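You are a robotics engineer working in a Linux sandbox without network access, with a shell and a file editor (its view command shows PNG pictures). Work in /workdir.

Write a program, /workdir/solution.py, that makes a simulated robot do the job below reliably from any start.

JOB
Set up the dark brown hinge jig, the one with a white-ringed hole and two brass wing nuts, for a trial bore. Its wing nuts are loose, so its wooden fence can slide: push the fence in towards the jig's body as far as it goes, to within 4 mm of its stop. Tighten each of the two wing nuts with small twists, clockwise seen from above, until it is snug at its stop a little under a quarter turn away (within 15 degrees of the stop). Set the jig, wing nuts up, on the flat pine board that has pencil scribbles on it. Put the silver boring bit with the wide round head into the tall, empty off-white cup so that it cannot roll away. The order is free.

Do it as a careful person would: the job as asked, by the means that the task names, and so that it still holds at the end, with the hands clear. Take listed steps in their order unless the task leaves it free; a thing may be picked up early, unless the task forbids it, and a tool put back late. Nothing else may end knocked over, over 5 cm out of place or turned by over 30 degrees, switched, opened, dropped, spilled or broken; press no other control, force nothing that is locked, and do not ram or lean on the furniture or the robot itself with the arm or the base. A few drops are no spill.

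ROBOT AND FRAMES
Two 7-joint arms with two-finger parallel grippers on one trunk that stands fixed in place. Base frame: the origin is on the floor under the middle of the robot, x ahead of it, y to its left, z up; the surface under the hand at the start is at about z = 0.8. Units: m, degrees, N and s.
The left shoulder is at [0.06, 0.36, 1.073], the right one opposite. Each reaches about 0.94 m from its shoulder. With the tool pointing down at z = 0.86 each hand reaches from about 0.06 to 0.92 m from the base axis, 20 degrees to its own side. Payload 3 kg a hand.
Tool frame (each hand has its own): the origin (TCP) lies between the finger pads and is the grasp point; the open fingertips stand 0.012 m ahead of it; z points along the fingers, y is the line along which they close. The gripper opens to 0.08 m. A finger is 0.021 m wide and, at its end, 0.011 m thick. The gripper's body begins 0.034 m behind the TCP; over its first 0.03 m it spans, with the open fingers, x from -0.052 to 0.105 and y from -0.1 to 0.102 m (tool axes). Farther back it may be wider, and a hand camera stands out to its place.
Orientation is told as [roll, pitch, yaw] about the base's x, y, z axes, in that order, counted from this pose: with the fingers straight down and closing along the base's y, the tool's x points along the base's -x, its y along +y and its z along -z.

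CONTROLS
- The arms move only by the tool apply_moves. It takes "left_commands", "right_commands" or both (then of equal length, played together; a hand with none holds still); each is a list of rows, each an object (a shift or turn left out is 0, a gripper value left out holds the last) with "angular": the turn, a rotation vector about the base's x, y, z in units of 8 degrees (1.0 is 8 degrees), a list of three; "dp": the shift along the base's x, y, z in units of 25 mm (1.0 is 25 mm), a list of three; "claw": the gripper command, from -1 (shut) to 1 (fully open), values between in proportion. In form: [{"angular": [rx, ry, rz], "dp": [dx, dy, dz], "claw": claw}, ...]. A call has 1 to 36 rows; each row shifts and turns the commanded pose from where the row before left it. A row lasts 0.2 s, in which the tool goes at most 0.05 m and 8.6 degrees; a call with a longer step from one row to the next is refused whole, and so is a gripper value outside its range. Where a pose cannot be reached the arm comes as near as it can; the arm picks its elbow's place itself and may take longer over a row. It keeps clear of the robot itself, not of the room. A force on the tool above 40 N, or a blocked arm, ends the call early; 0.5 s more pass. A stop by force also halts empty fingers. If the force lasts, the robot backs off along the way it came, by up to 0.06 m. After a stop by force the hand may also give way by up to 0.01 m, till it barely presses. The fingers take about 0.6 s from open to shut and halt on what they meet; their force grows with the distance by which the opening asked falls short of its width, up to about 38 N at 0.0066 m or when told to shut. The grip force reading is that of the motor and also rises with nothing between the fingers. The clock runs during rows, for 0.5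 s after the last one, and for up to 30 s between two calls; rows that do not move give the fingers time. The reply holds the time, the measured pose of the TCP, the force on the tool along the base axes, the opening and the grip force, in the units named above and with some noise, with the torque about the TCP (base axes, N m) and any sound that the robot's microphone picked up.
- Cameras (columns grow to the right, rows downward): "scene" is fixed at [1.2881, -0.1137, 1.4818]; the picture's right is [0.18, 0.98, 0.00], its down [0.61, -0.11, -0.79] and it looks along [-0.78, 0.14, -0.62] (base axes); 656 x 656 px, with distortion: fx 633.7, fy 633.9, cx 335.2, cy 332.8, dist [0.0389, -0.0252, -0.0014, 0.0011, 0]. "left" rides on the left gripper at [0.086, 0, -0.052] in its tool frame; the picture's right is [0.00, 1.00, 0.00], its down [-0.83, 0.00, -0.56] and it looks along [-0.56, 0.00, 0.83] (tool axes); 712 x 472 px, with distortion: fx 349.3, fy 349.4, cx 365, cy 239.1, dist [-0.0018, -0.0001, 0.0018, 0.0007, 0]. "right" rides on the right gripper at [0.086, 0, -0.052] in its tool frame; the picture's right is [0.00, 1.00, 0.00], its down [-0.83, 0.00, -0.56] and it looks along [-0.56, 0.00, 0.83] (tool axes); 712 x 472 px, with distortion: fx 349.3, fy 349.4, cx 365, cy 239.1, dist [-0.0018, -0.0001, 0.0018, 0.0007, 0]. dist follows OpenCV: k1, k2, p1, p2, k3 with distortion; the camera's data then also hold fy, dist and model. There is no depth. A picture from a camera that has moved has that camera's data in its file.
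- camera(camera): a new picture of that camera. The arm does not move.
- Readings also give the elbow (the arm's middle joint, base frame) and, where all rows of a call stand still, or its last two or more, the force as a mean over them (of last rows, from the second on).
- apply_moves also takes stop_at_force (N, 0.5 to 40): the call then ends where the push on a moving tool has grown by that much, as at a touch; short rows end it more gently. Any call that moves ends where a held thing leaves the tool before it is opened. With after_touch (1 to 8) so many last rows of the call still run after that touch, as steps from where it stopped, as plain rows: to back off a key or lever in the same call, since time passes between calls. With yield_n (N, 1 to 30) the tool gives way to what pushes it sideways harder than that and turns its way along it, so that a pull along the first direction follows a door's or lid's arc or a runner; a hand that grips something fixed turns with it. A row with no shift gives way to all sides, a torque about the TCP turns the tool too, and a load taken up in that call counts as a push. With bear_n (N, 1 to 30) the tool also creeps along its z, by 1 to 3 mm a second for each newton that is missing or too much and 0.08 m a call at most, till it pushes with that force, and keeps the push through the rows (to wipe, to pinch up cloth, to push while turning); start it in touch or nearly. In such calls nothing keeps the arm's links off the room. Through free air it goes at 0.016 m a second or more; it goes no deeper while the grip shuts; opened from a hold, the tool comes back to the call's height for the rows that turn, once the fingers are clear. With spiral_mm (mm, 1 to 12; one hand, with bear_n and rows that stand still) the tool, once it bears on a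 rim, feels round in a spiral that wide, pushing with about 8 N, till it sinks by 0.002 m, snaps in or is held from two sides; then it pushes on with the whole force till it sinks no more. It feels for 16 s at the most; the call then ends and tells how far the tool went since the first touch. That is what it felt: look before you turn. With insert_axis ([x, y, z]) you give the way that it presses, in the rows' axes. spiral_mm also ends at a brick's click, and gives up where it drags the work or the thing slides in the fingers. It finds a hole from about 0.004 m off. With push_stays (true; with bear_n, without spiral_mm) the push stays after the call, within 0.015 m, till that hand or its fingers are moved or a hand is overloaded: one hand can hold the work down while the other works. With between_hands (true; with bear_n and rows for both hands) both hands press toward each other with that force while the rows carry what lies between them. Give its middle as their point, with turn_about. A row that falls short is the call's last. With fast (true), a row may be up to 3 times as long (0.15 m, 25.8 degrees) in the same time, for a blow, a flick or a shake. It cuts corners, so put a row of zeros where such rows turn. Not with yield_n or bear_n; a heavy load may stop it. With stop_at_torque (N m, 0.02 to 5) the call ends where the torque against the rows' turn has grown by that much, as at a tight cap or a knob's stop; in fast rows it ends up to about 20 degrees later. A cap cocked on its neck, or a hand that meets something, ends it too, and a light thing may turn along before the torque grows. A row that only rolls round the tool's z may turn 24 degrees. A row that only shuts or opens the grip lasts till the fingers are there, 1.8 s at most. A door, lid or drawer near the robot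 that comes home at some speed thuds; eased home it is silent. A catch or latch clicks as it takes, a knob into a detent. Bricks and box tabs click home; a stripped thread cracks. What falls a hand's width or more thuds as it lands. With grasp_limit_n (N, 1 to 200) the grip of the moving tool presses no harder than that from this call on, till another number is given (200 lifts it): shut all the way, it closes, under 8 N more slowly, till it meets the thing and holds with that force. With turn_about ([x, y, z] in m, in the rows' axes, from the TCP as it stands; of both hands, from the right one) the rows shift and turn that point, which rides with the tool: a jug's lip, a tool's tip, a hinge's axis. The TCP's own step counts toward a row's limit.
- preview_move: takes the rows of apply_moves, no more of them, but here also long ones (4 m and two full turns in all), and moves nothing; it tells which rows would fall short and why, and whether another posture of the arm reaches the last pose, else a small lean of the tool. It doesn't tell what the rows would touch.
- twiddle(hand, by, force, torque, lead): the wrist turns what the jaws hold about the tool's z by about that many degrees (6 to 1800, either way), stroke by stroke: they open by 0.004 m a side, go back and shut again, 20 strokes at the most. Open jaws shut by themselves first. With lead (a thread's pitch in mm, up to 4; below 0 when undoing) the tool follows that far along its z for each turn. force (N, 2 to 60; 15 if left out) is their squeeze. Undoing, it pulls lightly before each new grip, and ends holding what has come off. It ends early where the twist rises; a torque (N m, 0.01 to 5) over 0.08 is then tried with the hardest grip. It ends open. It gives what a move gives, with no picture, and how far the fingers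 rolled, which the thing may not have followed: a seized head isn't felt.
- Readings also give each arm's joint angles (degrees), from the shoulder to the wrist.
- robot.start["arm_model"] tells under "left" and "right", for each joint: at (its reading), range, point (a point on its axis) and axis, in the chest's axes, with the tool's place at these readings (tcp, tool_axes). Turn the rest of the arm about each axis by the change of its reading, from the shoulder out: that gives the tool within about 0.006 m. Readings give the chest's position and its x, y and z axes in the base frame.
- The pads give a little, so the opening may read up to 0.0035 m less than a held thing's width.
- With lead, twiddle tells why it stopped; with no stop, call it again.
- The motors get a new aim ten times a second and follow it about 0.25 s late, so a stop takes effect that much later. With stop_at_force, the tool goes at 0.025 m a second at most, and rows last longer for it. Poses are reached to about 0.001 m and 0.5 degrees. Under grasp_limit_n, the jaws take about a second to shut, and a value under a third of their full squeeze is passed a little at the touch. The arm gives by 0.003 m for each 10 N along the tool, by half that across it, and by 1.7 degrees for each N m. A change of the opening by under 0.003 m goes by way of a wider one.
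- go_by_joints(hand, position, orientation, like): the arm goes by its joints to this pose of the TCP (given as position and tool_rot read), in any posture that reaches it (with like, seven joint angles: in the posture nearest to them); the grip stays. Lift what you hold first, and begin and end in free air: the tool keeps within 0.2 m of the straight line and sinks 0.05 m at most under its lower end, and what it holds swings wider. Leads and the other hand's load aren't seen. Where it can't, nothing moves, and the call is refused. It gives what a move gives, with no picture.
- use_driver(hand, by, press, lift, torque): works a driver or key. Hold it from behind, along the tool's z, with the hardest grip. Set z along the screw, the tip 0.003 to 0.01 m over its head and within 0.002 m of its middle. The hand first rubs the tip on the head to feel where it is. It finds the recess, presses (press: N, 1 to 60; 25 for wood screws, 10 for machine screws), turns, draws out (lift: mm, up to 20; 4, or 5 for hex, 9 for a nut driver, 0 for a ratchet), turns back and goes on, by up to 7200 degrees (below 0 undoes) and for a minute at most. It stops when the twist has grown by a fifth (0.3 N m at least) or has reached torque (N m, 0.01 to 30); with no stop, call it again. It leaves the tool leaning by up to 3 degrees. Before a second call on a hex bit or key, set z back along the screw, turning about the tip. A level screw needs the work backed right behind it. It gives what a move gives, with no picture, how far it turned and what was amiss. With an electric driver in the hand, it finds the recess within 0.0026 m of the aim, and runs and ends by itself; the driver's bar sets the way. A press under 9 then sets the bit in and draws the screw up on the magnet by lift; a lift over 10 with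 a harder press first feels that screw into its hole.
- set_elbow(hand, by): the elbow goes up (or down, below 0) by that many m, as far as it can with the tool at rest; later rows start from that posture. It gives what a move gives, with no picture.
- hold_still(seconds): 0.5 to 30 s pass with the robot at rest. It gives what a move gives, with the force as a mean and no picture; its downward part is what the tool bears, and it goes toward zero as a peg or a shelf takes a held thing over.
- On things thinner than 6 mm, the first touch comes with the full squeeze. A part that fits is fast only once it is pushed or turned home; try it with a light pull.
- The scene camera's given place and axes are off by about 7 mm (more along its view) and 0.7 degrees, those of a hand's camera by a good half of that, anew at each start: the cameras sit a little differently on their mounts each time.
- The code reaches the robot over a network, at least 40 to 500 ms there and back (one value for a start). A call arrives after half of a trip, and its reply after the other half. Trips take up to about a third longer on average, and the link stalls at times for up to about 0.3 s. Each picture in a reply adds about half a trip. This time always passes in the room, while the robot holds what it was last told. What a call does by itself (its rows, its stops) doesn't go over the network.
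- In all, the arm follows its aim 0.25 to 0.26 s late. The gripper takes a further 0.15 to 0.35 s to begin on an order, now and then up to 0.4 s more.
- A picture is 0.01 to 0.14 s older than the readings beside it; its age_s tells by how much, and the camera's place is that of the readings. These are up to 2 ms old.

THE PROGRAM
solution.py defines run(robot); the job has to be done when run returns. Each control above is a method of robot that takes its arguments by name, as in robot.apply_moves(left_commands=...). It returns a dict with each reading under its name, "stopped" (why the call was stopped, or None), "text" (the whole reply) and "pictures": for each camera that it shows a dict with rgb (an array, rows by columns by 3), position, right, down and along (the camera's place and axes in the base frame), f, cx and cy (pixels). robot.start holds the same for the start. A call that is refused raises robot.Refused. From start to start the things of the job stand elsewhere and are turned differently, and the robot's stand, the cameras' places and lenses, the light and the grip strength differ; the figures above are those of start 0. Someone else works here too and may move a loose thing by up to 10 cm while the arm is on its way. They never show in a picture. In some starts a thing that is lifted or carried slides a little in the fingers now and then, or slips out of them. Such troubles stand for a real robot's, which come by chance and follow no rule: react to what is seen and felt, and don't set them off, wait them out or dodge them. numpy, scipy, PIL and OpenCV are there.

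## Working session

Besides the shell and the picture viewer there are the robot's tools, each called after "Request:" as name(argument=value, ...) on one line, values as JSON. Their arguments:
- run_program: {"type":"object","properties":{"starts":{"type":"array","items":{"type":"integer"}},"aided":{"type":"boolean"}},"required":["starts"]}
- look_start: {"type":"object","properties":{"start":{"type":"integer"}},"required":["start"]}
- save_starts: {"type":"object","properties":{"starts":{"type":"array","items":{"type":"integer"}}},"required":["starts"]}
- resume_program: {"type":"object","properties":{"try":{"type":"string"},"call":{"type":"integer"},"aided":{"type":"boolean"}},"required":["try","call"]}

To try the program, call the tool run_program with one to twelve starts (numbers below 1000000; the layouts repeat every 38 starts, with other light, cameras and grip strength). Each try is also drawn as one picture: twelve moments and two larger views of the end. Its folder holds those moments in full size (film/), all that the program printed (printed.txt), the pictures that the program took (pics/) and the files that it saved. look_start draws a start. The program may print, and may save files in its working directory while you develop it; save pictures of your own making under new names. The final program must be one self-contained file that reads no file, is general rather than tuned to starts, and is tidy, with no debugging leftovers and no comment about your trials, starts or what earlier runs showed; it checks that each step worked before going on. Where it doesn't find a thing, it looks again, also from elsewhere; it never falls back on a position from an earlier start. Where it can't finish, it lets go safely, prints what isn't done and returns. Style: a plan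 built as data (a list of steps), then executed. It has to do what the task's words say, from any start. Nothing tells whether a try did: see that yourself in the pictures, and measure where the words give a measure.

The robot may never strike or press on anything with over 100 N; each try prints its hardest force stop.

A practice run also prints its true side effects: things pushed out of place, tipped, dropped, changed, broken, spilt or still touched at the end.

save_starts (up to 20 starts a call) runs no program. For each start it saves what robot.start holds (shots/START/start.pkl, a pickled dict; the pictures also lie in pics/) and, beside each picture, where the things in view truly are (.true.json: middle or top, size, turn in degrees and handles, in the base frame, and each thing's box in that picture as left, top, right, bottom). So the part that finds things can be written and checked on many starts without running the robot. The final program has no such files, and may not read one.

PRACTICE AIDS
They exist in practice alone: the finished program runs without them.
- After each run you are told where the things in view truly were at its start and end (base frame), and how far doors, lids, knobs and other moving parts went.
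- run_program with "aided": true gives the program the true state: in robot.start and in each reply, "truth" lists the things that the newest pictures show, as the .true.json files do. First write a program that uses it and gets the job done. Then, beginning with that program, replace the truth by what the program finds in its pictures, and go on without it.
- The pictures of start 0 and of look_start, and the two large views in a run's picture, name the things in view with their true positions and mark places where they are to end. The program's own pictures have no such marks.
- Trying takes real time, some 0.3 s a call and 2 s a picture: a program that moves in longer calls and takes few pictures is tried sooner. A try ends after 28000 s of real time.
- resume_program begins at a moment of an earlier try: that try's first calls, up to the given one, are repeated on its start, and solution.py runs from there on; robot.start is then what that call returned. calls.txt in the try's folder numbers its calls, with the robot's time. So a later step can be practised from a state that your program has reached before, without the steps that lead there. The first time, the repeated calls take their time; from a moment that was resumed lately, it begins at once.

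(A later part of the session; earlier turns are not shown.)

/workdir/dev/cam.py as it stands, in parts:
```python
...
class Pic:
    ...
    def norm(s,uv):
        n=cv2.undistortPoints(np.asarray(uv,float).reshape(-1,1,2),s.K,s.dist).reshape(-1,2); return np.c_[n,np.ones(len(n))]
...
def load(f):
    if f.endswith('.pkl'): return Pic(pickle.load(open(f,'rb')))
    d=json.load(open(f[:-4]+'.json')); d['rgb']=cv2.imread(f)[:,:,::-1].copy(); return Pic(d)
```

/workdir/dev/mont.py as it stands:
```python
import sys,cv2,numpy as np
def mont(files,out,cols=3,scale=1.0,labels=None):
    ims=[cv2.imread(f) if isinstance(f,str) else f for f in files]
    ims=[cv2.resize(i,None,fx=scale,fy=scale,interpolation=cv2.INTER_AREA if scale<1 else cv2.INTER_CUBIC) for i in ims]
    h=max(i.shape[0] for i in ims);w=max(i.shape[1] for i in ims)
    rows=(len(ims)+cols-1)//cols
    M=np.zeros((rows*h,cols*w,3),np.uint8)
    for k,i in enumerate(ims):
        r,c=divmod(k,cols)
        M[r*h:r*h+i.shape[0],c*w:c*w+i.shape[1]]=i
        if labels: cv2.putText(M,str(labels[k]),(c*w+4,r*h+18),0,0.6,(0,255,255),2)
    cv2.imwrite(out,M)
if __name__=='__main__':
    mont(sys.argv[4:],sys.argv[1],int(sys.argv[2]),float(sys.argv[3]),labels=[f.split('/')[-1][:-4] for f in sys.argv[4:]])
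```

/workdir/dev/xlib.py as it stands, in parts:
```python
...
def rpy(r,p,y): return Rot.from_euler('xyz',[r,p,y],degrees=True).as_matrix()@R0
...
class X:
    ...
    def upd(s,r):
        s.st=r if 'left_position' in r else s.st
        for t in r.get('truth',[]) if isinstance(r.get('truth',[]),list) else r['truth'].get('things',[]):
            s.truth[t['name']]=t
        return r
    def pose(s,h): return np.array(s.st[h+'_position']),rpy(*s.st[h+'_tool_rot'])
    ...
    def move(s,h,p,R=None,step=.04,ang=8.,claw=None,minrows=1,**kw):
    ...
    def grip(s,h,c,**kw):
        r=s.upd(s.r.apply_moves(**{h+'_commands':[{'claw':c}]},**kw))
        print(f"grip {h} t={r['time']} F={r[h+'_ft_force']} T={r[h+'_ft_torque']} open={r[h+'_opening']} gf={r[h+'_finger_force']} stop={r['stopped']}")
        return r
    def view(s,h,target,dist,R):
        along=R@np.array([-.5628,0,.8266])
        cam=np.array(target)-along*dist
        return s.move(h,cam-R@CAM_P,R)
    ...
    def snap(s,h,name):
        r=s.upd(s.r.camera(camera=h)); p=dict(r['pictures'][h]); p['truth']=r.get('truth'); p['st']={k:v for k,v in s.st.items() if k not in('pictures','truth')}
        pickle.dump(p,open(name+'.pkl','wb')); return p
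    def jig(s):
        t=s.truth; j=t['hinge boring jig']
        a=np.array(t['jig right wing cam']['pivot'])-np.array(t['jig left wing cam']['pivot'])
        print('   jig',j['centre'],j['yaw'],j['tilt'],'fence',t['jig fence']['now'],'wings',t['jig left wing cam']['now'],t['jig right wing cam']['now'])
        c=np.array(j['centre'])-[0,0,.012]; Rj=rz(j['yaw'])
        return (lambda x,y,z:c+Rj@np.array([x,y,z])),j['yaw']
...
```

```bash
cd /workdir; sed -e 's/ pics=.*//' -e 's/move left //' -e 's/ stop=None//' runs/006_start1/printed.txt | grep -E "^t=|jig|  z |^grip" | tr '\n' ' ' | sed -e 's/t=\([0-9.]*\) err/\n\1 err/g' -e 's/   jig//g' | cut -c1-200
```

```text
 [0.724, 0.122, 0.812] 129.0 0 fence -0.0 wings 80.0 80.0 
38.3 err=[-1.1 -1.4 -0.9] rot=[0.1, -0.2, 49.0] F=[-0.5, 0.1, 0.5] T=[0.02, 0.03, -0.05] open=0.024 gf=0.0 
39.4 err=[0.7 0.7 0.1] rot=[-0.1, 0.1, 49.0] F=[0.3, 0.2, -0.6] T=[-0.01, -0.02, 0.03] open=0.024 gf=0.0 
40.2 err=[-0.3 -0.7 -0.3] rot=[-0.2, 0.1, 48.9] F=[0.3, -0.4, 0.0] T=[0.01, -0.01, 0.0] open=0.024 gf=0.1 grip left t=41.3 F=[-0.1, 0.2, -0.1] T=[0.19, -0.17, -0.02] open=0.004 gf=22.6  [0.724, 0.121,
43.3 err=[-0.   0.1  0.1] rot=[-0.1, 0.1, 40.3] F=[-0.4, -0.6, -0.9] T=[-0.02, -0.02, 0.02] open=0.004 gf=22.7   z 0.8466  [0.724, 0.122, 0.812] 130.0 0 fence 0.0 wings 70.6 80.0 
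44.6 err=[0.2 0.5 0.6] rot=[0.0, -0.1, 30.8] F=[0.8, -0.1, 0.0] T=[-0.08, 0.03, 0.06] open=0.004 gf=23.3   z 0.8471  [0.725, 0.122, 0.812] 130.0 0 fence 0.0 wings 61.1 80.0 
45.8 err=[-0.7 -0.9  0.5] rot=[-0.1, -0.1, 21.9] F=[-0.3, -0.7, -0.5] T=[0.01, -0.05, 0.07] open=0.004 gf=23.0   z 0.847  [0.724, 0.121, 0.812] 129.0 0 fence 0.0 wings 53.4 80.0 
47.7 err=[ 0.2  0.4 -0.1] rot=[0.3, 0.0, 13.0] F=[-1.7, -1.0, -0.1] T=[0.05, -0.04, 0.03] open=0.004 gf=23.3   z 0.8464  [0.725, 0.123, 0.812] 129.0 0 fence 0.0 wings 44.3 80.0 
49.1 err=[-0.3  0.4 -0.1] rot=[-0.1, -0.1, 4.3] F=[-1.1, -0.1, -0.3] T=[-0.05, -0.08, 0.06] open=0.004 gf=22.7   z 0.8464  [0.725, 0.123, 0.812] 128.0 0 fence -0.0 wings 35.9 80.0 
50.5 err=[ 0.5  0.  -0.1] rot=[0.0, 0.0, -4.9] F=[-3.5, 0.8, 3.4] T=[0.05, -0.01, 0.07] open=0.004 gf=22.7   z 0.8464  [0.726, 0.123, 0.812] 128.0 0 fence -0.0 wings 27.6 80.0 
51.8 err=[ 0.2  0.  -0.2] rot=[0.0, 0.0, -14.1] F=[0.8, -0.9, 1.5] T=[0.06, 0.21, 0.17] open=0.004 gf=23.2   z 0.8463  [0.727, 0.125, 0.812] 125.0 0 fence 0.0 wings 21.2 80.0 
53.0 err=[-0.5 -0.5 -0.1] rot=[0.1, 0.1, -23.0] F=[-2.0, 0.4, 2.5] T=[0.03, -0.02, 0.1] open=0.004 gf=22.7   z 0.8464  [0.728, 0.128, 0.812] 120.0 0 fence 0.0 wings 16.7 80.0 
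54.4 err=[-0.3  0.2 -0.1] rot=[0.0, 0.0, -32.1] F=[-0.8, -0.2, -0.5] T=[-0.11, -0.14, 0.08] open=0.004 gf=23.1   z 0.8464  [0.734, 0.134, 0.812] 112.0 0 fence 0.0 wings 15.7 80.0 
55.5 err=[ 0.2  0.3 -0.1] rot=[0.0, -0.1, -40.9] F=[-0.1, -0.1, -0.2] T=[0.08, 0.09, 0.02] open=0.004 gf=23.9   z 0.8464  [0.74, 0.139, 0.812] 105.0 0 fence 0.0 wings 14.5 80.0 
56.9 err=[ 0.1 -0.3 -0.3] rot=[0.0, -0.2, -50.1] F=[-0.2, -1.2, -0.2] T=[-0.13, -0.2, 0.03] open=0.004 gf=22.7   z 0.8462  [0.746, 0.142, 0.812] 96.0 0 fence 0.0 wings 13.8 80.0 grip left t=58.2 F=[-0
59.3 err=[ 0.1 -0.5 -0.4] rot=[0.0, -0.3, -50.1] F=[1.3, -0.7, 0.0] T=[-0.03, -0.03, 0.01] open=0.0238 gf=0.1  [0.746, 0.142, 0.812] 96.0 0 fence 0.0 wings 13.8 80.0  [0.746, 0.142, 0.812] 96.0 0 fenc
60.7 err=[1.2 0.8 1.5] rot=[-0.1, 0.1, -24.1] F=[-0.8, -0.8, 0.7] T=[0.01, 0.05, 0.01] open=0.0238 gf=0.2 
61.7 err=[-1.1 -0.  -0.3] rot=[0.0, 0.2, -24.3] F=[-0.3, -1.1, -0.1] T=[0.04, -0.02, -0.02] open=0.0238 gf=0.0 
62.4 err=[ 0.4 -0.1 -0.3] rot=[0.0, 0.2, -23.8] F=[1.1, -0.7, -0.4] T=[-0.04, 0.02, -0.03] open=0.0238 gf=0.0 grip left t=63.6 F=[-1.2, 0.9, 0.7] T=[-0.01, 0.04, -0.03] open=0.0043 gf=23.0  [0.746, 0.
65.0 err=[ 0.7 -0.  -0.1] rot=[0.2, -0.3, -32.7] F=[-4.8, 3.0, 15.6] T=[0.04, 0.09, 0.02] open=0.0043 gf=23.3   z 0.846  [0.746, 0.142, 0.812] 96.0 0 fence 0.0 wings 13.8 71.3 
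66.3 err=[ 0.7 -0.1 -0.1] rot=[0.4, -0.3, -42.1] F=[0.4, 0.2, 11.9] T=[-0.09, -0.11, 0.02] open=0.0043 gf=22.6   z 0.8459  [0.746, 0.142, 0.812] 96.0 0 fence -0.0 wings 13.8 62.0 
67.5 err=[ 0.7 -0.1 -0.1] rot=[0.1, 0.0, -50.8] F=[-1.6, 0.5, 13.3] T=[-0.08, -0.04, 0.0] open=0.0043 gf=23.2   z 0.8458  [0.746, 0.142, 0.812] 96.0 0 fence 0.0 wings 13.8 53.3 
68.9 err=[ 0.6 -0.2 -0.1] rot=[0.0, 0.1, -60.2] F=[1.2, 2.1, 14.9] T=[-0.08, -0.07, 0.01] open=0.0043 gf=22.9   z 0.8457  [0.746, 0.142, 0.812] 96.0 0 fence -0.0 wings 13.8 43.9 
70.0 err=[ 0.5 -0.2  0. ] rot=[0.2, 0.1, -69.2] F=[3.5, -0.2, 13.9] T=[-0.1, -0.04, 0.03] open=0.0043 gf=23.2   z 0.8457  [0.746, 0.142, 0.812] 96.0 0 fence -0.0 wings 13.8 35.0 
71.2 err=[ 0.5 -0.2 -0.1] rot=[-0.2, 0.0, -77.7] F=[6.3, -0.4, 14.5] T=[0.0, -0.07, 0.06] open=0.0043 gf=23.3   z 0.8456  [0.746, 0.142, 0.812] 96.0 0 fence 0.0 wings 13.8 26.5 
72.6 err=[ 0.2 -0.2 -0.1] rot=[0.1, 0.1, -86.9] F=[7.3, -2.8, 15.8] T=[-0.01, -0.02, 0.17] open=0.0043 gf=23.0   z 0.8455  [0.746, 0.142, 0.812] 96.0 0 fence 0.0 wings 13.8 17.4 
74.0 err=[-0.6 -0.2 -0.2] rot=[0.1, 0.0, -96.0] F=[3.7, -1.2, 13.8] T=[-0.03, -0.02, 0.23] open=0.0043 gf=23.0   z 0.8453  [0.745, 0.143, 0.812] 95.0 0 fence 0.0 wings 13.8 9.1 
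75.3 err=[-0.7 -0.1  0. ] rot=[0.3, 0.1, -104.8] F=[5.3, -2.0, 13.5] T=[-0.03, 0.02, 0.23] open=0.0043 gf=23.4   z 0.8453  [0.745, 0.143, 0.812] 95.0 0 fence 0.0 wings 13.8 0.4 
76.7 err=[-0.2  1.7 -0.3] rot=[-0.5, 0.1, -113.7] F=[-1.6, 0.5, 16.1] T=[-0.14, -0.01, 0.36] open=0.0044 gf=22.7   z 0.845  [0.738, 0.147, 0.812] 87.0 0 fence -0.0 wings 13.8 -0.0 
78.1 err=[ 0.   1.3 -0.8] rot=[-0.2, 0.1, -122.9] F=[1.3, 2.6, 14.2] T=[-0.07, 0.07, 0.37] open=0.0044 gf=23.0   z 0.8442  [0.731, 0.151, 0.812] 78.0 0 fence 0.0 wings 13.8 -0.0 grip left t=79.8 F=[-0
80.9 err=[-3.  -1.1 -9.9] rot=[-0.5, -0.3, -123.7] F=[-0.2, -0.7, 0.1] T=[0.01, -0.04, 0.0] open=0.0241 gf=0.2  [0.731, 0.151, 0.812] 78.0 0 fence 0.0 wings 13.8 -0.0 
```

```bash
cd /workdir; cat > dev/x4.py <<'E'
def tool(z,x):
    z=np.array(z,float);z/=np.linalg.norm(z);x=np.array(x,float);x-=z*(x@z);x/=np.linalg.norm(x);return np.c_[x,np.cross(z,x),z]
def run(robot):
    x=X(robot); h='left'
    x.upd(robot.camera(camera='scene'))
    def bit():
        t=x.truth['hinge cup bit']; print('   bit',t['centre'],t['size'],t['yaw'],t['tilt'],t['foot_top_z'],'cup',x.truth['mixing cup']['centre'],x.truth['mixing cup']['tilt']); return t
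    J,yaw=x.jig()
    P=J(0,-.08,.026)
    x.move(h,[.6,.2,1.0],rpy(0,0,90),claw=-1); x.move(h,[.6,.2,1.0],rpy(0,0,160))
    R=rpy(0,25,160); tip=np.array([0,0,.0155])
    x.move(h,P+tip+[0,0,.05],R); print(x.st['text'])
    x.move(h,P+tip+[0,0,.005],R,step=.02)
    x.move(h,P+tip-[0,0,.01],R,step=.002,stop_at_force=8); x.jig(); print(x.st['text'][-400:])
    p,_=x.pose(h)
    for k in range(1,4):
        x.move(h,p+[-.03*k,0,-.002],R,step=.008); x.jig()
    x.snap('scene','c0')
    p,_=x.pose(h); x.move(h,p+[0,0,.08],R); x.jig()
    x.move(h,[.5,.3,1.05],rpy(0,0,80),claw=0); x.move(h,[.45,.3,1.05],rpy(0,0,0))
    t=bit(); a=np.radians(t['yaw']); s=np.array([np.cos(a),np.sin(a),0]); g=np.array(t['centre'])-s*.012; g[2]=.8145
    h='right'; w=t['yaw']%360; w=w-360 if w>220 else w
    x.move(h,[.4,-.36,1.0],rpy(0,0,w/2),claw=0); x.move(h,[.4,-.36,1.0],rpy(0,0,w))
    R=rpy(0,0,w)
    x.move(h,g+[0,0,.06],R); x.snap(h,'c1'); print(x.st['right_joint angles'])
    x.move(h,g,R,step=.015); x.grip(h,-1); bit(); x.snap(h,'c2')
    x.move(h,g+[0,0,.08],R,step=.02); print('   mean',x.upd(robot.hold_still(seconds=2))['right_mean force']); bit()
    b=np.radians(55); zg=np.array([0,np.sin(b),-np.cos(b)]); s=np.array([0,np.cos(b),np.sin(b)])
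    H=np.array([.42,0,.95])
    x.move(h,[.42,-.2,.95],rpy(0,0,(w+90)/2)); x.move(h,H,tool(zg,-s)); bit(); print(x.st['right_joint angles'])
    s2=s*np.cos(.16)+zg*np.sin(.16)
    Rt=tool(-s2,[-1,0,0])
    x.move('left',H+s2*.12,Rt); x.snap('left','c3'); x.snap('scene','c4')
    r=x.move('left',H+s2*.046,Rt,step=.015); print(r['text']); x.snap('left','c5'); x.snap('scene','c6')
    x.grip('left',-1); bit(); x.grip('right',0); bit()
    x.move('right',H-zg*.08); x.move('right',[.42,-.3,1.05],rpy(0,0,45))
    C=np.array(x.truth['mixing cup']['centre']); 
    x.move('left',[C[0],C[1],1.0],rpy(0,0,0)); bit(); x.snap('left','c7')
    x.move('left',[C[0],C[1],.9],rpy(0,0,0),step=.02)
    x.move('left',[C[0],C[1],.865],rpy(0,0,0),step=.003,stop_at_force=3); bit();x.snap('left','c8')
    x.grip('left',-.4); bit(); x.move('left',[C[0],C[1],1.0],rpy(0,0,0),step=.02); bit()
    x.view('left',C,.2,rpy(0,30,0)); x.snap('left','c9')
E
cat dev/xlib.py dev/x4.py > solution.py
```

```text
(no output)
```

Request:
run_program(starts=[7], aided=true)

```text
start 7: the program ran to its end; ended at 86 s after 47 calls; force stops 0; side effects: none; picture: runs/007_start7/film.png
truly, at the start (base frame, m): jig fence middle [0.849, 0.046, 0.813], slid to 0.02 (shut 0.0, open 0.02); jig right wing cam middle [0.909, -0.001, 0.833], turned to 80.0 degrees (shut 0.0, open 80.0); jig left wing cam middle [0.903, 0.099, 0.833], turned to 80.0 degrees (shut 0.0, open 80.0); hinge boring jig middle [0.925, 0.05, 0.812], turned -87.0 degrees; pencil-marked pine board middle [0.456, -0.122, 0.809], turned 20.0 degrees; hinge cup bit middle [0.331, -0.406, 0.818], turned -117.0 degrees; mixing cup middle [0.377, 0.265, 0.845], turned 37.0 degrees; left long clamp screw handle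 middle [0.651, -0.218, 0.852], turned to 0.0 degrees (shut -3888.0, open 216.0); left long clamp clutch tab middle [0.689, -0.183, 0.853], turned to -0.0 degrees (shut 0.0, open 9.0); left long clamp sliding jaw middle [0.703, -0.166, 0.853], slid to 0.8765 (shut 0.068, open 1.0); steel nail middle [0.565, 0.21, 0.846], slid to 0.0 (shut -0.012, open 0.02); copper nail middle [0.565, 0.34, 0.846], slid to 0.0 (shut -0.012, open 0.02); left long clamp swivel pad middle [0.758, -0.224, 0.852], slid to 0.0 (shut -0.027, open 0.002); pine block with nails middle [0.565, 0.27, 0.819], turned -90.0 degrees; sander switch middle [0.705, 0.309, 0.857], slid to 0.0 (shut 0.0, open 0.016); battery pack middle [0.74, 0.383, 0.866], turned -90.0 degrees
truly, at the end (base frame, m): jig fence middle [0.849, 0.046, 0.813], slid to 0.02 (shut 0.0, open 0.02); jig right wing cam middle [0.909, -0.001, 0.833], turned to 80.0 degrees (shut 0.0, open 80.0); jig left wing cam middle [0.903, 0.099, 0.833], turned to 80.0 degrees (shut 0.0, open 80.0); hinge boring jig middle [0.925, 0.05, 0.812], turned -87.0 degrees; pencil-marked pine board middle [0.456, -0.122, 0.809], turned 20.0 degrees; hinge cup bit middle [0.376, 0.256, 0.844], turned -91.0 degrees; mixing cup middle [0.375, 0.262, 0.845], turned 37.0 degrees; pine block with nails middle [0.565, 0.27, 0.819], turned -90.0 degrees; pine scrap middle [0.56, 0.5, 0.809], turned -120.0 degrees; left long clamp screw handle middle [0.651, -0.218, 0.852], turned to 0.0 degrees (shut -3888.0, open 216.0); cordless palm sander middle [0.74, 0.316, 0.855], turned -90.0 degrees; left long clamp clutch tab middle [0.689, -0.183, 0.853], turned to -0.0 degrees (shut 0.0, open 9.0); battery pack middle [0.74, 0.383, 0.866], turned -90.0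 degrees; sander pad middle [0.74, 0.3, 0.808], turned to 0.0 degrees (shut 0.0, open 360.0); left long clamp sliding jaw middle [0.703, -0.166, 0.853], slid to 0.8765 (shut 0.068, open 1.0); right long clamp screw handle middle [0.656, -0.527, 0.852], turned to -0.0 degrees (shut -3024.0, open 1080.0)
truly, parts that move: jig fence slides from 0 (shut) to 20 (open) mm: 20 at the start, 20 to 20 on the way, 20 at the end; jig right wing cam turns from 0 (shut) to 80 (open) degrees: 80 at the start, 80 to 80 on the way, 80 at the end; jig left wing cam turns from 0 (shut) to 80 (open) degrees: 80 at the start, 80 to 80 on the way, 80 at the end; left long clamp screw handle turns from -3888 (shut) to 216 (open) degrees: 0 at the start, 0 to 0 on the way, 0 at the end; left long clamp clutch tab turns from 0 (shut) to 9 (open) degrees: -0 at the start, -0 to -0 on the way, -0 at the end; left long clamp sliding jaw slides from 68 (shut) to 1000 (open) mm: 876.5 at the start, 876.5 to 876.5 on the way, 876.5 at the end; steel nail slides from -12 (shut) to 20 (open) mm: 0 at the start, 0 to 0 on the way, 0 at the end; copper nail slides from -12 (shut) to 20 (open) mm: 0 at the start, 0 to 0 on the way, 0 at the end
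99]
right_tool_rot: [-0.4, -54.9, 90.0]
right_ft_force: [0.7, 0.4, -0.3]
right_ft_torque: [-0.01, 0.0, -0.03]
right_opening: 0.0091
right_finger_force: 33.5
right_joint angles: [2.9, 0.7, 34.4, 144.4, 97.0, 40.3, -136.3]
right_elbow: [0.1288, -0.3099, 1.3873]
left joints allow a turn about the tool's z of: [180.0, -140.0]
chest position: [-0.0001, -0.0001, 1.073]
chest axes: [[1.0, 0.0, 0.0], [0.0, 1.0, 0.0], [0.0, 0.0, 1.0]]
grip left t=68.8 F=[-0.3, 1.0, -0.1] T=[0.2, 0.0, 0.01] open=0.0094 gf=33.0 stop=None
   bit [0.42, 0.003, 0.962] [0.088, 0.035, 0.037] 90.0 57 [0.915, 1.009] cup [0.377, 0.265, 0.845] 0
grip right t=70.1 F=[0.0, 0.0, -0.5] T=[-0.02, 0.02, 0.02] open=0.0404 gf=0.0 stop=None
   bit [0.42, 0.002, 0.963] [0.088, 0.035, 0.037] 90.0 56 [0.916, 1.01] cup [0.377, 0.265, 0.845] 0
move right t=71.2 err=[ 0.9 -0.3 -2.3] rot=[-0.4, -54.7, 89.9] F=[-1.3, 0.5, -0.5] T=[0.02, 0.0, 0.02] open=0.0404 gf=0.1 stop=None pics=[] real=1.4
move right t=73.8 err=[-0.8 -0.9  2. ] rot=[0.0, -0.3, 45.2] F=[0.4, -0.4, 1.2] T=[-0.02, -0.04, -0.01] open=0.0404 gf=0.0 stop=None pics=[] real=3.2
move left t=75.7 err=[-0.1 -1.9  1.6] rot=[-0.3, -0.2, -0.1] F=[-0.1, 0.2, -1.1] T=[0.01, -0.01, -0.01] open=0.0091 gf=33.5 stop=None pics=[] real=3.4
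   bit [0.378, 0.257, 0.967] [0.088, 0.035, 0.037] -90.0 100 [0.921, 1.014] cup [0.377, 0.265, 0.845] 0
move left t=78.0 err=[0.7 0.8 0.4] rot=[-0.1, -0.1, -0.1] F=[-1.0, 0.5, -0.8] T=[0.01, 0.03, 0.01] open=0.0091 gf=32.7 stop=None pics=[] real=2.5
move left t=80.5 err=[ 0.1  0.7 13.6] rot=[-0.2, -0.1, -0.1] F=[0.5, -0.2, 0.6] T=[-0.02, -0.02, 0.0] open=0.0091 gf=32.6 stop=stopped in row 9 (left hand): the force on the tool changed by as much as was asked; the commanded pose now lies on the row's line, as far along as the tool got pics=[] real=3.1
   bit [0.378, 0.26, 0.844] [0.088, 0.035, 0.037] -89.0 100 [0.798, 0.891] cup [0.377, 0.265, 0.845] 0
grip left t=82.2 F=[-0.3, -1.0, 0.2] T=[0.01, -0.01, 0.03] open=0.024 gf=0.0 stop=None
   bit [0.378, 0.26, 0.845] [0.088, 0.035, 0.037] -89.0 99 [0.798, 0.891] cup [0.377, 0.265, 0.845] 0
move left t=84.4 err=[-1.8  0.4  0.2] rot=[0.2, -0.1, 0.4] F=[0.8, 0.8, -0.6] T=[-0.02, -0.01, 0.0] open=0.0246 gf=0.0 stop=None pics=[] real=2.1
   bit [0.376, 0.256, 0.844] [0.088, 0.035, 0.037] -91.0 100 [0.798, 0.891] cup [0.375, 0.262, 0.845] 0
move left t=85.9 err=[ 1.7 -0.2 -0. ] rot=[-0.1, 30.2, -0.4] F=[-0.2, -0.2, -0.2] T=[0.04, 0.0, 0.02] open=0.0246 gf=0.1 stop=None pics=[] real=1.5
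```

```bash
cd /workdir; sed -e 's/ pics=.*//' -e 's/move //' -e 's/ stop=None//' runs/007_start7/printed.txt | grep -vE "^(left_|right_|chest|time)" | cut -c1-220| head -42; grep "joint angles" runs/007_start7/printed.txt; python3 - <<'E'
import sys,pickle;sys.path.insert(0,'dev')
from mont import mont
L=lambda n:pickle.load(open(f'runs/007_start7/{n}.pkl','rb'))['rgb'][:,:,::-1].copy()
mont([L('c0')[184:],L('c1'),L('c2'),L('c3'),L('c6')[:472],L('c5'),L('c7'),L('c8'),L('c9')],'dev/v.png',3,.8)
E
```

```text
   jig [0.925, 0.05, 0.812] -87.0 0 fence 0.02 wings 80.0 80.0
left t=3.6 err=[-0.4 -1.  -0.1] rot=[0.1, 0.1, 90.1] F=[0.4, 0.4, 0.9] T=[-0.02, 0.03, 0.0] open=0.0001 gf=25.5
left t=7.3 err=[-0.2 -0.1  0.1] rot=[-0.2, -0.2, 148.3] F=[0.9, 0.0, -0.3] T=[-0.02, 0.02, -0.02] open=0.0001 gf=25.8
left t=8.2 err=[-243.   153.1  108.6] rot=[-0.1, -0.2, 147.9] F=[-1.1, 0.2, 0.2] T=[-0.02, 0.02, 0.0] open=0.0001 gf=25.4
left hand out of reach, approached as far as the arm can: row 1 (row 1: joint 2, 7 at its end (1 is at the shoulder); short by 0.037 m and 3.0 degrees)
left joints allow a turn about the tool's z of: [320.0, 0.0]
left t=9.2 err=[-240.   151.8  151.1] rot=[-0.1, 0.3, 147.9] F=[-0.2, -0.1, -0.2] T=[-0.02, 0.0, -0.01] open=0.0001 gf=25.5
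left t=29.5 err=[-179.6   84.4   99.6] rot=[-0.9, 7.4, 139.2] F=[-0.2, -0.3, 1.0] T=[0.03, -0.04, 0.01] open=0.0001 gf=26.0
   jig [0.925, 0.05, 0.812] -87.0 0 fence 0.02 wings 80.0 80.0
: [0.0, 0.0, 0.0]
left joints allow a turn about the tool's z of: [330.0, 0.0]
left t=30.4 err=[29.4 -0.4  2. ] rot=[-0.9, 8.0, 139.6] F=[-0.6, -0.3, 0.3] T=[0.02, 0.01, -0.05] open=0.0001 gf=26.0
   jig [0.925, 0.05, 0.812] -87.0 0 fence 0.02 wings 80.0 80.0
left t=31.3 err=[58.6 -1.   2. ] rot=[-0.9, 7.9, 139.7] F=[0.3, -0.6, 0.2] T=[0.0, -0.03, 0.0] open=0.0001 gf=25.3
   jig [0.925, 0.05, 0.812] -87.0 0 fence 0.02 wings 80.0 80.0
left t=33.0 err=[72.1  1.3  2. ] rot=[-1.5, 11.4, 141.4] F=[-0.6, 1.0, 0.8] T=[0.04, 0.03, 0.02] open=0.0001 gf=26.0
   jig [0.925, 0.05, 0.812] -87.0 0 fence 0.02 wings 80.0 80.0
left t=34.4 err=[ -0.2   0.3 -78.8] rot=[-1.5, 11.8, 141.9] F=[-0.5, -0.2, 0.1] T=[-0.01, -0.01, 0.0] open=0.0001 gf=26.1
   jig [0.925, 0.05, 0.812] -87.0 0 fence 0.02 wings 80.0 80.0
left t=36.7 err=[-1.9 -0.1 -2.3] rot=[0.0, 0.2, 79.6] F=[-0.5, -0.2, 0.3] T=[0.01, -0.04, 0.04] open=0.0401 gf=0.1
left t=39.5 err=[ 2.2 -0.6 -0.9] rot=[-0.1, -0.1, -0.1] F=[0.6, 0.0, -0.6] T=[-0.02, 0.01, -0.01] open=0.0401 gf=0.0
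   bit [0.331, -0.406, 0.818] [0.088, 0.035, 0.037] -117.0 0 [0.8, 0.837] cup [0.377, 0.265, 0.845] 0
right t=42.0 err=[-0.8  0.   3. ] rot=[0.0, -0.1, -58.7] F=[-1.1, 1.0, -0.2] T=[-0.03, 0.01, 0.01] open=0.0399 gf=0.1
right t=44.4 err=[ 0.3 -0.7 -2.6] rot=[0.0, 0.0, -117.0] F=[-0.2, 0.6, 0.0] T=[-0.02, -0.01, -0.02] open=0.0399 gf=0.0
right t=46.6 err=[ 0.1  0.9 -0.9] rot=[0.0, 0.0, -116.9] F=[-0.1, 0.7, -0.1] T=[-0.02, -0.01, 0.04] open=0.0399 gf=0.1
[-52.5, -35.2, 63.2, 173.7, 56.0, 38.5, 73.4]
right t=48.6 err=[0.3 0.4 0.2] rot=[0.0, 0.0, -116.9] F=[-0.9, 0.1, 1.3] T=[-0.08, -0.04, -0.01] open=0.0399 gf=0.0
grip right t=50.2 F=[0.1, 0.1, 1.3] T=[-0.03, 0.0, -0.02] open=0.0091 gf=32.9
   bit [0.331, -0.405, 0.818] [0.088, 0.035, 0.037] -117.0 2 [0.799, 0.837] cup [0.377, 0.265, 0.845] 0
right t=52.1 err=[ 0.2 -0.3  0.3] rot=[-0.1, 0.0, -116.9] F=[-0.5, 0.2, -0.3] T=[0.0, -0.02, -0.05] open=0.0091 gf=32.7
   mean [-0.01, -0.09, -1.19]
   bit [0.331, -0.407, 0.899] [0.088, 0.035, 0.037] -117.0 3 [0.878, 0.919] cup [0.377, 0.265, 0.845] 0
right t=58.4 err=[-0.4  0.   0.1] rot=[0.3, -0.2, -13.7] F=[-0.5, 0.3, -1.7] T=[0.0, -0.04, 0.01] open=0.0091 gf=32.8
right t=62.1 err=[ 0.  -0.8  0.7] rot=[-0.5, -55.0, 90.1] F=[0.1, -0.3, -0.5] T=[-0.02, 0.0, 0.01] open=0.0091 gf=33.1
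   bit [0.42, 0.004, 0.963] [0.088, 0.035, 0.037] 90.0 58 [0.916, 1.01] cup [0.377, 0.265, 0.845] 0
[2.9, 0.8, 34.5, 144.3, 97.2, 40.3, -136.4]
left t=64.1 err=[ 0.5  2.5 -1.1] rot=[-44.0, 0.0, -0.2] F=[0.4, 1.2, -0.3] T=[0.02, 0.0, 0.0] open=0.0401 gf=0.1
left t=66.7 err=[-1.4 -2.3  1.6] rot=[-44.0, 0.1, 0.3] F=[0.2, -0.6, -1.0] T=[0.03, 0.04, -0.01] open=0.0401 gf=0.1
left joints allow a turn about the tool's z of: [180.0, -140.0]
grip left t=68.8 F=[-0.3, 1.0, -0.1] T=[0.2, 0.0, 0.01] open=0.0094 gf=33.0
   bit [0.42, 0.003, 0.962] [0.088, 0.035, 0.037] 90.0 57 [0.915, 1.009] cup [0.377, 0.265, 0.845] 0
grip right t=70.1 F=[0.0, 0.0, -0.5] T=[-0.02, 0.02, 0.02] open=0.0404 gf=0.0
left_joint angles: [82.7, 98.2, -111.3, 113.2, 89.1, 112.7, 118.7]
right_joint angles: [12.1, 4.3, 5.1, 94.8, -0.4, 81.0, 17.3]
right_joint angles: [12.1, 4.3, 5.1, 94.8, -0.4, 81.0, 17.3]
left_joint angles: [131.7, 48.3, -103.2, 146.8, 99.3, 77.7, -26.9]
right_joint angles: [2.9, 0.7, 34.4, 144.4, 97.0, 40.3, -136.3]
```

View /workdir/dev/v.png

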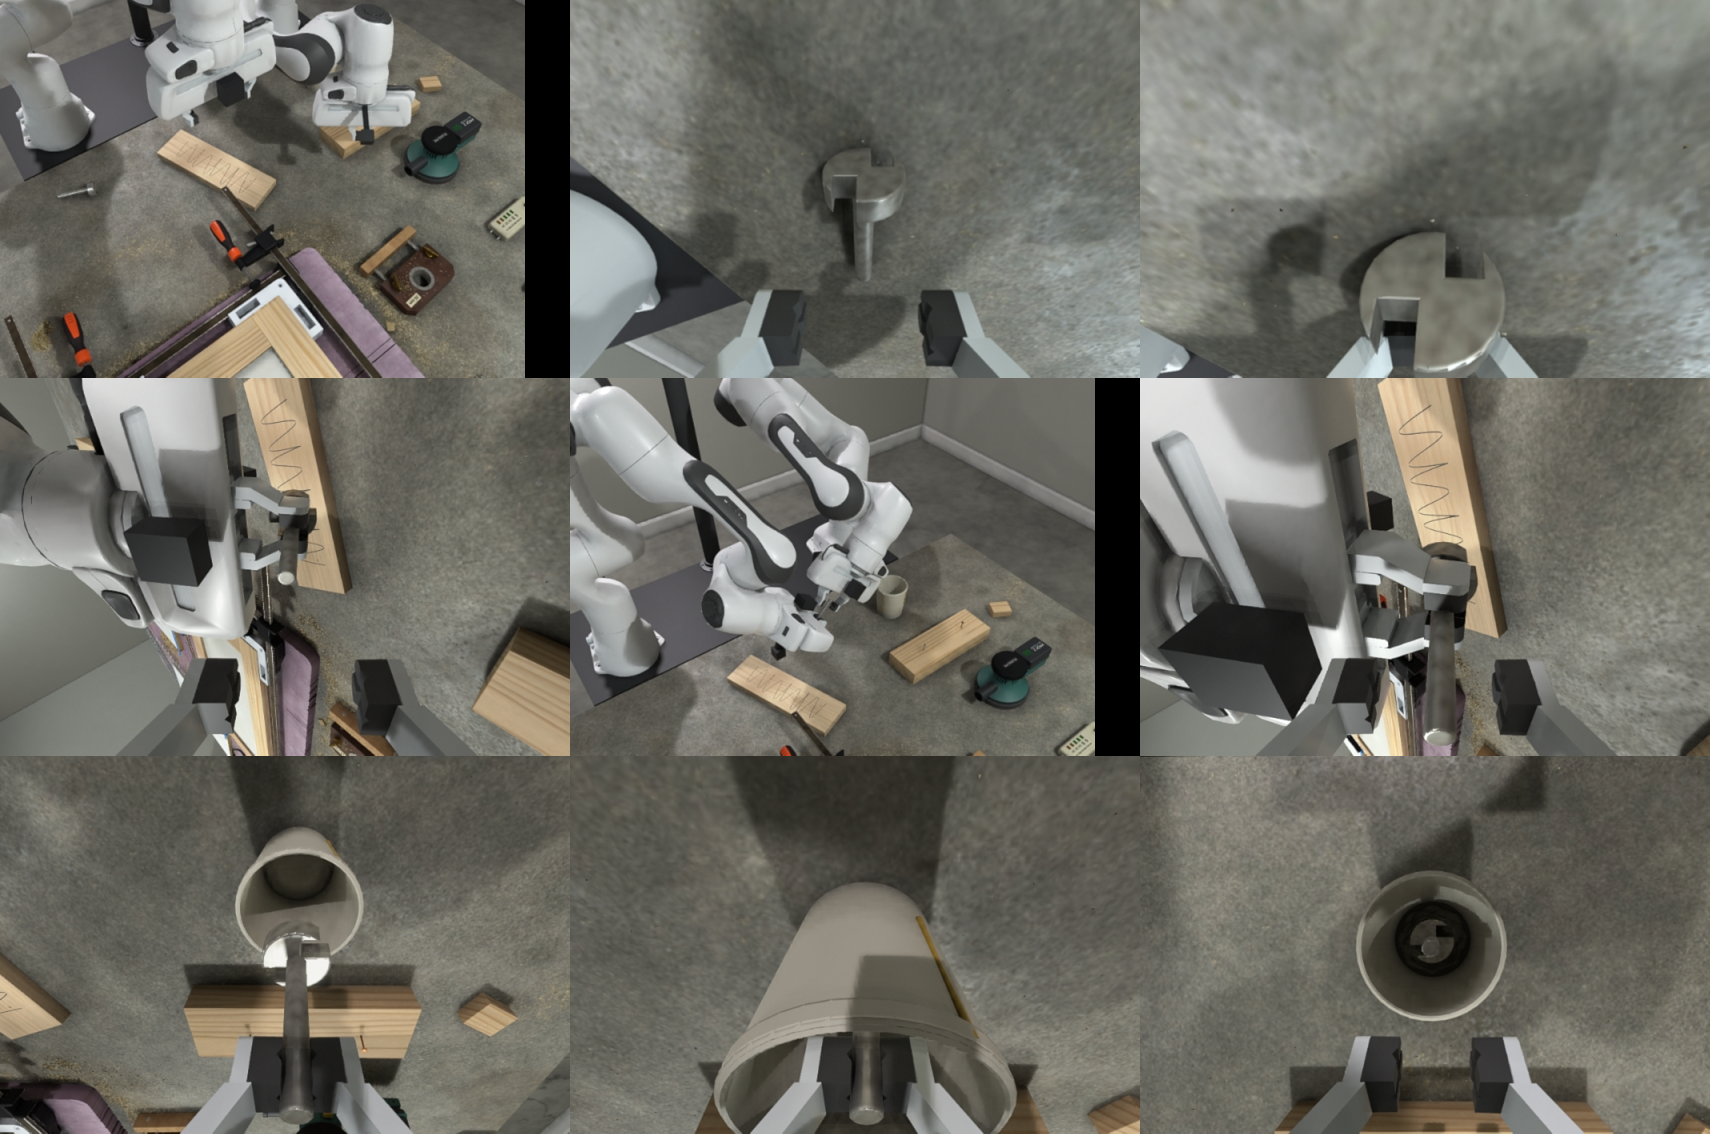

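```bash
cd /workdir; cat > dev/kin.py <<'E'
import numpy as np
from scipy.spatial.transform import Rotation

FINGERS_DOWN = np.diag([-1.0, 1.0, -1.0])
CAMERA_AT = np.array([0.086, 0.0, -0.052])
CAMERA_LOOKS = np.array([-0.5628, 0.0, 0.8266])

def turn(yaw, pitch=0.0, roll=0.0):
    return Rotation.from_euler("xyz", [roll, pitch, yaw], degrees=True).as_matrix()

def tool(yaw, pitch=0.0, roll=0.0):
    return turn(yaw, pitch, roll) @ FINGERS_DOWN

def wrap(angle, period=360.0):
    return (angle + period / 2) % period - period / 2

class Chain:
    """Kinematics of one arm, for many poses at once."""

    def __init__(self, model, chest, chest_axes):
        axes = np.array(chest_axes).T
        self.at = np.radians(model["at"])
        self.low, self.high = np.radians(model["range"]).T
        self.points = np.array(model["point"]) @ axes.T + chest
        self.axes = np.array(model["axis"]) @ axes.T
        self.axes /= np.linalg.norm(self.axes, axis=1, keepdims=True)
        self.tcp = axes @ model["tcp"] + chest
        self.tool_axes = Rotation.from_matrix(axes @ np.array(model["tool_axes"]).T).as_matrix()
        self.shoulder = self.points[0]
        self.sense = np.sign(self.axes[0, 2])
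        self.rest = np.radians([0, 10, 0, 110, 0, 65, -45])
        self.low = self.low + np.radians([6, 12, 6, 30, 6, 6, 6])
        self.high = self.high - np.radians([6, 12, 6, 3, 6, 6, 6])

    def forward(self, q):
        n = len(q)
        rot, shift = np.tile(np.eye(3), (n, 1, 1)), np.zeros((n, 3))
        points, axes = [], []
        for j in range(7):
            points.append(rot @ self.points[j] + shift)
            axes.append(rot @ self.axes[j])
            k = np.cross(np.eye(3), self.axes[j])
            angle = (q[:, j] - self.at[j])[:, None, None]
            rot = rot @ (np.eye(3) + np.sin(angle) * k + (1 - np.cos(angle)) * (k @ k))
            shift = points[-1] - rot @ self.points[j]
        return rot @ self.tcp + shift, rot @ self.tool_axes, np.stack(points, 1), np.stack(axes, 1)

    def seed(self, places, rots):
        q = np.tile(self.rest, (len(places), 1))
        out = places - self.shoulder
        bearing = np.arctan2(out[:, 1], out[:, 0])
        q[:, 0] = self.sense * bearing
        yaw = np.arctan2(-rots[:, 1, 0] - rots[:, 0, 1], -rots[:, 0, 0] + rots[:, 1, 1])
        q[:, 6] = self.rest[6] + wrap(self.sense * (bearing - yaw) - self.rest[6], 2 * np.pi)
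        return q

    def solve(self, places, rots, q=None, rounds=40):
        """Joint angles for the poses, and which of the poses they reach."""
        q = self.seed(places, rots) if q is None else q.copy()
        q = np.clip(q, self.low, self.high)
        for _ in range(rounds):
            tcp, rot, points, axes = self.forward(q)
            error = np.hstack([places - tcp, 0.3 * Rotation.from_matrix(rots @ rot.transpose(0, 2, 1)).as_rotvec()])
            if np.abs(error).max() < 3e-4:
                break
            jac = np.concatenate([np.cross(axes, tcp[:, None] - points), 0.3 * axes], 2)
            pull = (jac @ error[..., None])[..., 0]
            jac = jac * ~(((q <= self.low) & (pull < 0)) | ((q >= self.high) & (pull > 0)))[..., None]
            weights = np.linalg.solve(jac.transpose(0, 2, 1) @ jac + 2e-4 * np.eye(6), error[..., None])
            step = (jac @ weights)[..., 0]
            step /= np.maximum(1, np.abs(step).max(1, keepdims=True) / 0.3)
            q = np.clip(q + step, self.low, self.high)
        return q, (np.linalg.norm(error, axis=1) < 0.0015) & (points[:, 3, 2] > 1.05)
E
python3 - <<'E'
import sys,pickle,time;sys.path.insert(0,'dev')
from kin import *
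np.set_printoptions(precision=1,suppress=True,linewidth=200)
st=pickle.load(open('shots/7/start.pkl','rb'))
ch={h:Chain(st['arm_model'][h],np.array(st['chest position']),st['chest axes']) for h in('left','right')}
p,R,_,_=ch['left'].forward(np.radians([[9.7, 26.8, 11.1, 97.3, -6.0, 56.7, 22.9],[43.9, 33.6, -24.1, 107.5, -2.1, 26.8, 46.9]]));print(p*1000,Rotation.from_matrix(R@FINGERS_DOWN).as_euler('xyz',degrees=True))
for h in ch:
  for pitch in (0,20,35):
    print(h,pitch)
    yaws=np.arange(-180,180,15)
    for d in (.22,.25,.28,.31,.5,.78,.8,.84,.87,.89):
        P=np.tile(ch[h].shoulder*[1,1,0]+[d,0,.825],(len(yaws),1));Rs=np.array([tool(y,pitch) for y in yaws])
        t=time.time();q,ok=ch[h].solve(P,Rs)
        if h=='right' or pitch==0: print(d,''.join('#' if o else '.' for o in ok),np.degrees(q[12]),f'{time.time()-t:.3f}')
E
```

```text
[[689.1 139.5 967.6]
 [706.6 125.3 892.7]] [[  0.1   0.2  -0.1]
 [ -0.1 -20.1  20. ]]
left 0
0.22 ........................ [-65.6 -53.7  96.  171.   86.9  55.3 -53.7] 0.050
0.25 ........................ [-63.4 -62.2  96.  171.   90.   62.4 -52.6] 0.054
0.28 ....................###. [-19.2  -2.7  20.6 171.    5.   14.5  -3.6] 0.052
0.31 ....................###. [ -0.1  -2.4   0.1 171.    0.   11.7  -0. ] 0.052
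0.5 ######################## [ -0.   18.3  -0.  137.2   0.   24.5   0. ] 0.010
0.78 #####################.## [-0.  61.7 -0.  57.9  0.  60.4  0. ] 0.050
0.8 #####################.## [-0.  70.4 -0.  41.9 -0.  67.7  0. ] 0.051
0.84 ........................ [-0.  72.7  0.1 36.  -0.1 69.2  0. ] 0.051
0.87 ........................ [-0.  72.7  0.1 36.  -0.1 66.5  0. ] 0.049
0.89 ........................ [-0.  72.7  0.1 36.  -0.1 64.7  0. ] 0.050
left 20
left 35
right 0
0.22 ........................ [ 66.2 -48.  -95.4 171.  -84.6  49.8  53.2] 0.049
0.25 ........................ [ 63.4 -62.2 -96.  171.  -90.   62.4  52.6] 0.050
0.28 #####...################ [ 66.  -23.2 -86.6 171.  -67.   25.3  44.6] 0.054
0.31 ..###................... [  1.1  -2.4  -1.2 171.   -0.2  11.7   0.2] 0.049
0.5 ######################## [  0.   18.3   0.  137.2   0.   24.5  -0. ] 0.008
0.78 ###.#################### [ 0.  61.7  0.  57.9 -0.  60.4 -0. ] 0.049
0.8 ###.#################### [ 0.  70.4  0.  42.   0.  67.7 -0. ] 0.048
0.84 ........................ [ 0.  72.7 -0.1 36.   0.1 69.3 -0. ] 0.048
0.87 ........................ [ 0.  72.7 -0.1 36.   0.1 66.5 -0. ] 0.048
0.89 ........................ [ 0.  72.7 -0.1 36.   0.1 64.7 -0. ] 0.049
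right 20
0.22 ..##.....###.###....###. [ 30.1  -7.8 -33.  171.   -8.1  37.7   5.6] 0.049
0.25 ..##...###########...### [  0.   -5.5  -0.  169.3  -0.   36.2  -0. ] 0.049
0.28 .....###############.### [  0.   -1.5  -0.  164.1   0.   37.5  -0. ] 0.050
0.31 ...##################### [  0.    2.2   0.  158.7   0.   39.1  -0. ] 0.050
0.5 ######################## [  0.   24.9   0.  121.7   0.   53.4  -0. ] 0.011
0.78 ########.........####### [ 0.  70.9 -0.1 36.   0.1 89.2 -0. ] 0.049
0.8 ###.###...........###### [ 0.  70.8 -0.1 36.   0.1 87.5 -0. ] 0.049
0.84 ###..................### [ 0.  70.7 -0.1 36.   0.1 83.9 -0. ] 0.050
0.87 ........................ [ 0.  70.7 -0.1 36.   0.1 81.3 -0. ] 0.052
0.89 ........................ [ 0.  70.6 -0.1 36.   0.1 79.5 -0. ] 0.051
right 35
0.22 ...##..###########..##.. [  0.   -0.7  -0.  164.2  -0.   51.5  -0. ] 0.051
0.25 .......############..##. [  0.    3.    0.  158.9  -0.   53.1  -0. ] 0.050
0.28 .....###############.##. [  0.    6.5   0.  153.5  -0.   55.   -0. ] 0.052
0.31 ....###################. [  0.   10.    0.  148.   -0.   57.1  -0. ] 0.051
0.5 ..#####################. [  0.   33.1   0.  108.1  -0.   73.8  -0. ] 0.052
0.78 ###.###...........###### [ 0.  70.4 -0.  36.   0.  99.3 -0. ] 0.060
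0.8 ###.##.............##### [ 0.  70.2 -0.  36.   0.  97.6 -0. ] 0.051
0.84 ###.#...............#### [ 0.  69.9 -0.  36.   0.  94.2 -0. ] 0.049
0.87 ##...................### [ 0.  69.8 -0.  36.   0.  91.6 -0. ] 0.049
0.89 ##.....................# [ 0.  69.7 -0.  36.   0.  89.8 -0. ] 0.048
```

```bash
cd /workdir; python3 - <<'E'
s=open('dev/kin.py').read()
s=s.replace('''    def seed(self, places, rots):''','''    def postures(self, places, rots):
        """Good joint angles for each pose, with the elbow swung aside only where that is needed."""
        places, rots = np.array(places, float), np.array(rots)
        q, ok = self.solve(places, rots, self.seed(places, rots, 0))
        for swivel in (-1.0, 1.0):
            todo = np.flatnonzero(~ok & (np.linalg.norm((places - self.shoulder)[:, :2], axis=1) < 0.7))
            if len(todo):
                q[todo], ok[todo] = self.solve(places[todo], rots[todo], self.seed(places[todo], rots[todo], swivel))
        return q, ok

    def seed(self, places, rots, swivel):''')
s=s.replace('''        q[:, 0] = self.sense * bearing
''','''        q[:, 0] = self.sense * bearing
        if swivel:
            q[:, :6] += np.radians([-60 * swivel, -35, 75 * swivel, 50, 55 * swivel, -30])
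''')
s=s.replace('''    def solve(self, places, rots, q=None, rounds=40):''','''    def solve(self, places, rots, q, rounds=40):''').replace('''        q = self.seed(places, rots) if q is None else q.copy()
''','')
s=s.replace('''[6, 12, 6, 3, 6, 6, 6])
''','''[6, 12, 6, 2, 6, 6, 6])
''')
open('dev/kin.py','w').write(s)
E
cat > dev/x5.py <<'E'
import pickle,time
def run(robot):
    st=robot.start
    ch={h:Chain(st['arm_model'][h],np.array(st['chest position']),st['chest axes']) for h in('left','right')}
    truth={t['name']:t for t in st['truth']}
    log=[]
    def go(h,p,R,q=None):
        if q is None:
            q,ok=ch[h].postures([p],[R]); q=q[0]
            if not ok[0]: print('no ik',h,p); return False
        t=time.time()
        try: r=robot.go_by_joints(hand=h,position=list(map(float,p)),orientation=list(map(float,Rotation.from_matrix(R@FINGERS_DOWN).as_euler('xyz',degrees=True))),like=list(map(float,np.degrees(q))))
        except robot.Refused as e: print('refused',e); return False
        print(h,r['time'],np.round((r[h+'_position']-p)*1000,1),np.round(r[h+'_joint angles']-np.degrees(q)),r['stopped'],round(time.time()-t,1))
        return True
    def snap(h,tag):
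        a=robot.hold_still(seconds=.5)
        r=robot.camera(camera=h); p=dict(r['pictures'][h]); del p['rgb']
        for t in r['truth']: truth[t['name']]=t
        log.append(dict(hand=h,tag=tag,pic=p,truth=dict(truth),pos=a[h+'_position'],rot=a[h+'_tool_rot']))
    def view(h,target,d,pitch,n,tag):
        yaws=np.arange(-180,180,15.); C=[]
        for pt in (pitch,pitch-10,pitch-20,pitch+10):
            for y in yaws:
                R=tool(y,pt); ray=R@turn(0,8)@CAMERA_LOOKS
                cam=target-ray*d; C.append((cam-R@CAMERA_AT,R,cam,y,pt))
        q,ok=ch[h].postures([c[0] for c in C],[c[1] for c in C])
        ok&=np.array([c[0][2]>.94 for c in C])
        cams=np.array([c[2] for c in C]); cost=np.array([abs(c[4]-pitch)*.02 for c in C])+np.abs(q[:,6]+.5)*.1+np.abs(q[:,2])*.3
        got=[]
        for k in range(n):
            c=cost+1e3*~ok
            for g in got: c=c+30*np.maximum(0,.5*d-np.linalg.norm(cams-cams[g],axis=1))
            got.append(int(np.argmin(c)))
        for g in sorted(got,key=lambda g:q[g,6]):
            if ok[g] and go(h,C[g][0],C[g][1],q[g]): snap(h,tag)
    park={'left':np.array([.4,.45,1.15]),'right':np.array([.4,-.45,1.15])}
    go('left',park['left'],tool(0))
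    for h,s in (('right',-1),('left',1)):
        for x,y,yaw,pitch in ((.34,.5,35,25),(.56,.42,0,20),(.56,.14,-45,20),(.34,.16,-10,25)):
            R=tool(s*yaw,pitch)
            if go(h,np.array([x,s*y,1.2])-R@CAMERA_AT,R): snap(h,'survey')
        go(h,park[h],tool(0))
    for name,d,pitch,n in (('hinge cup bit',.23,15,3),('hinge boring jig',.26,15,3),('pencil-marked pine board',.3,20,2),('mixing cup',.26,20,2)):
        P=np.array(truth[name]['centre']); h='left' if P[1]>0 else 'right'
        view(h,P,d,pitch,n,name); go(h,park[h],tool(0))
    pickle.dump(log,open('log.pkl','wb'))
E
cat dev/kin.py dev/x5.py > solution.py
```

```text
(no output)
```

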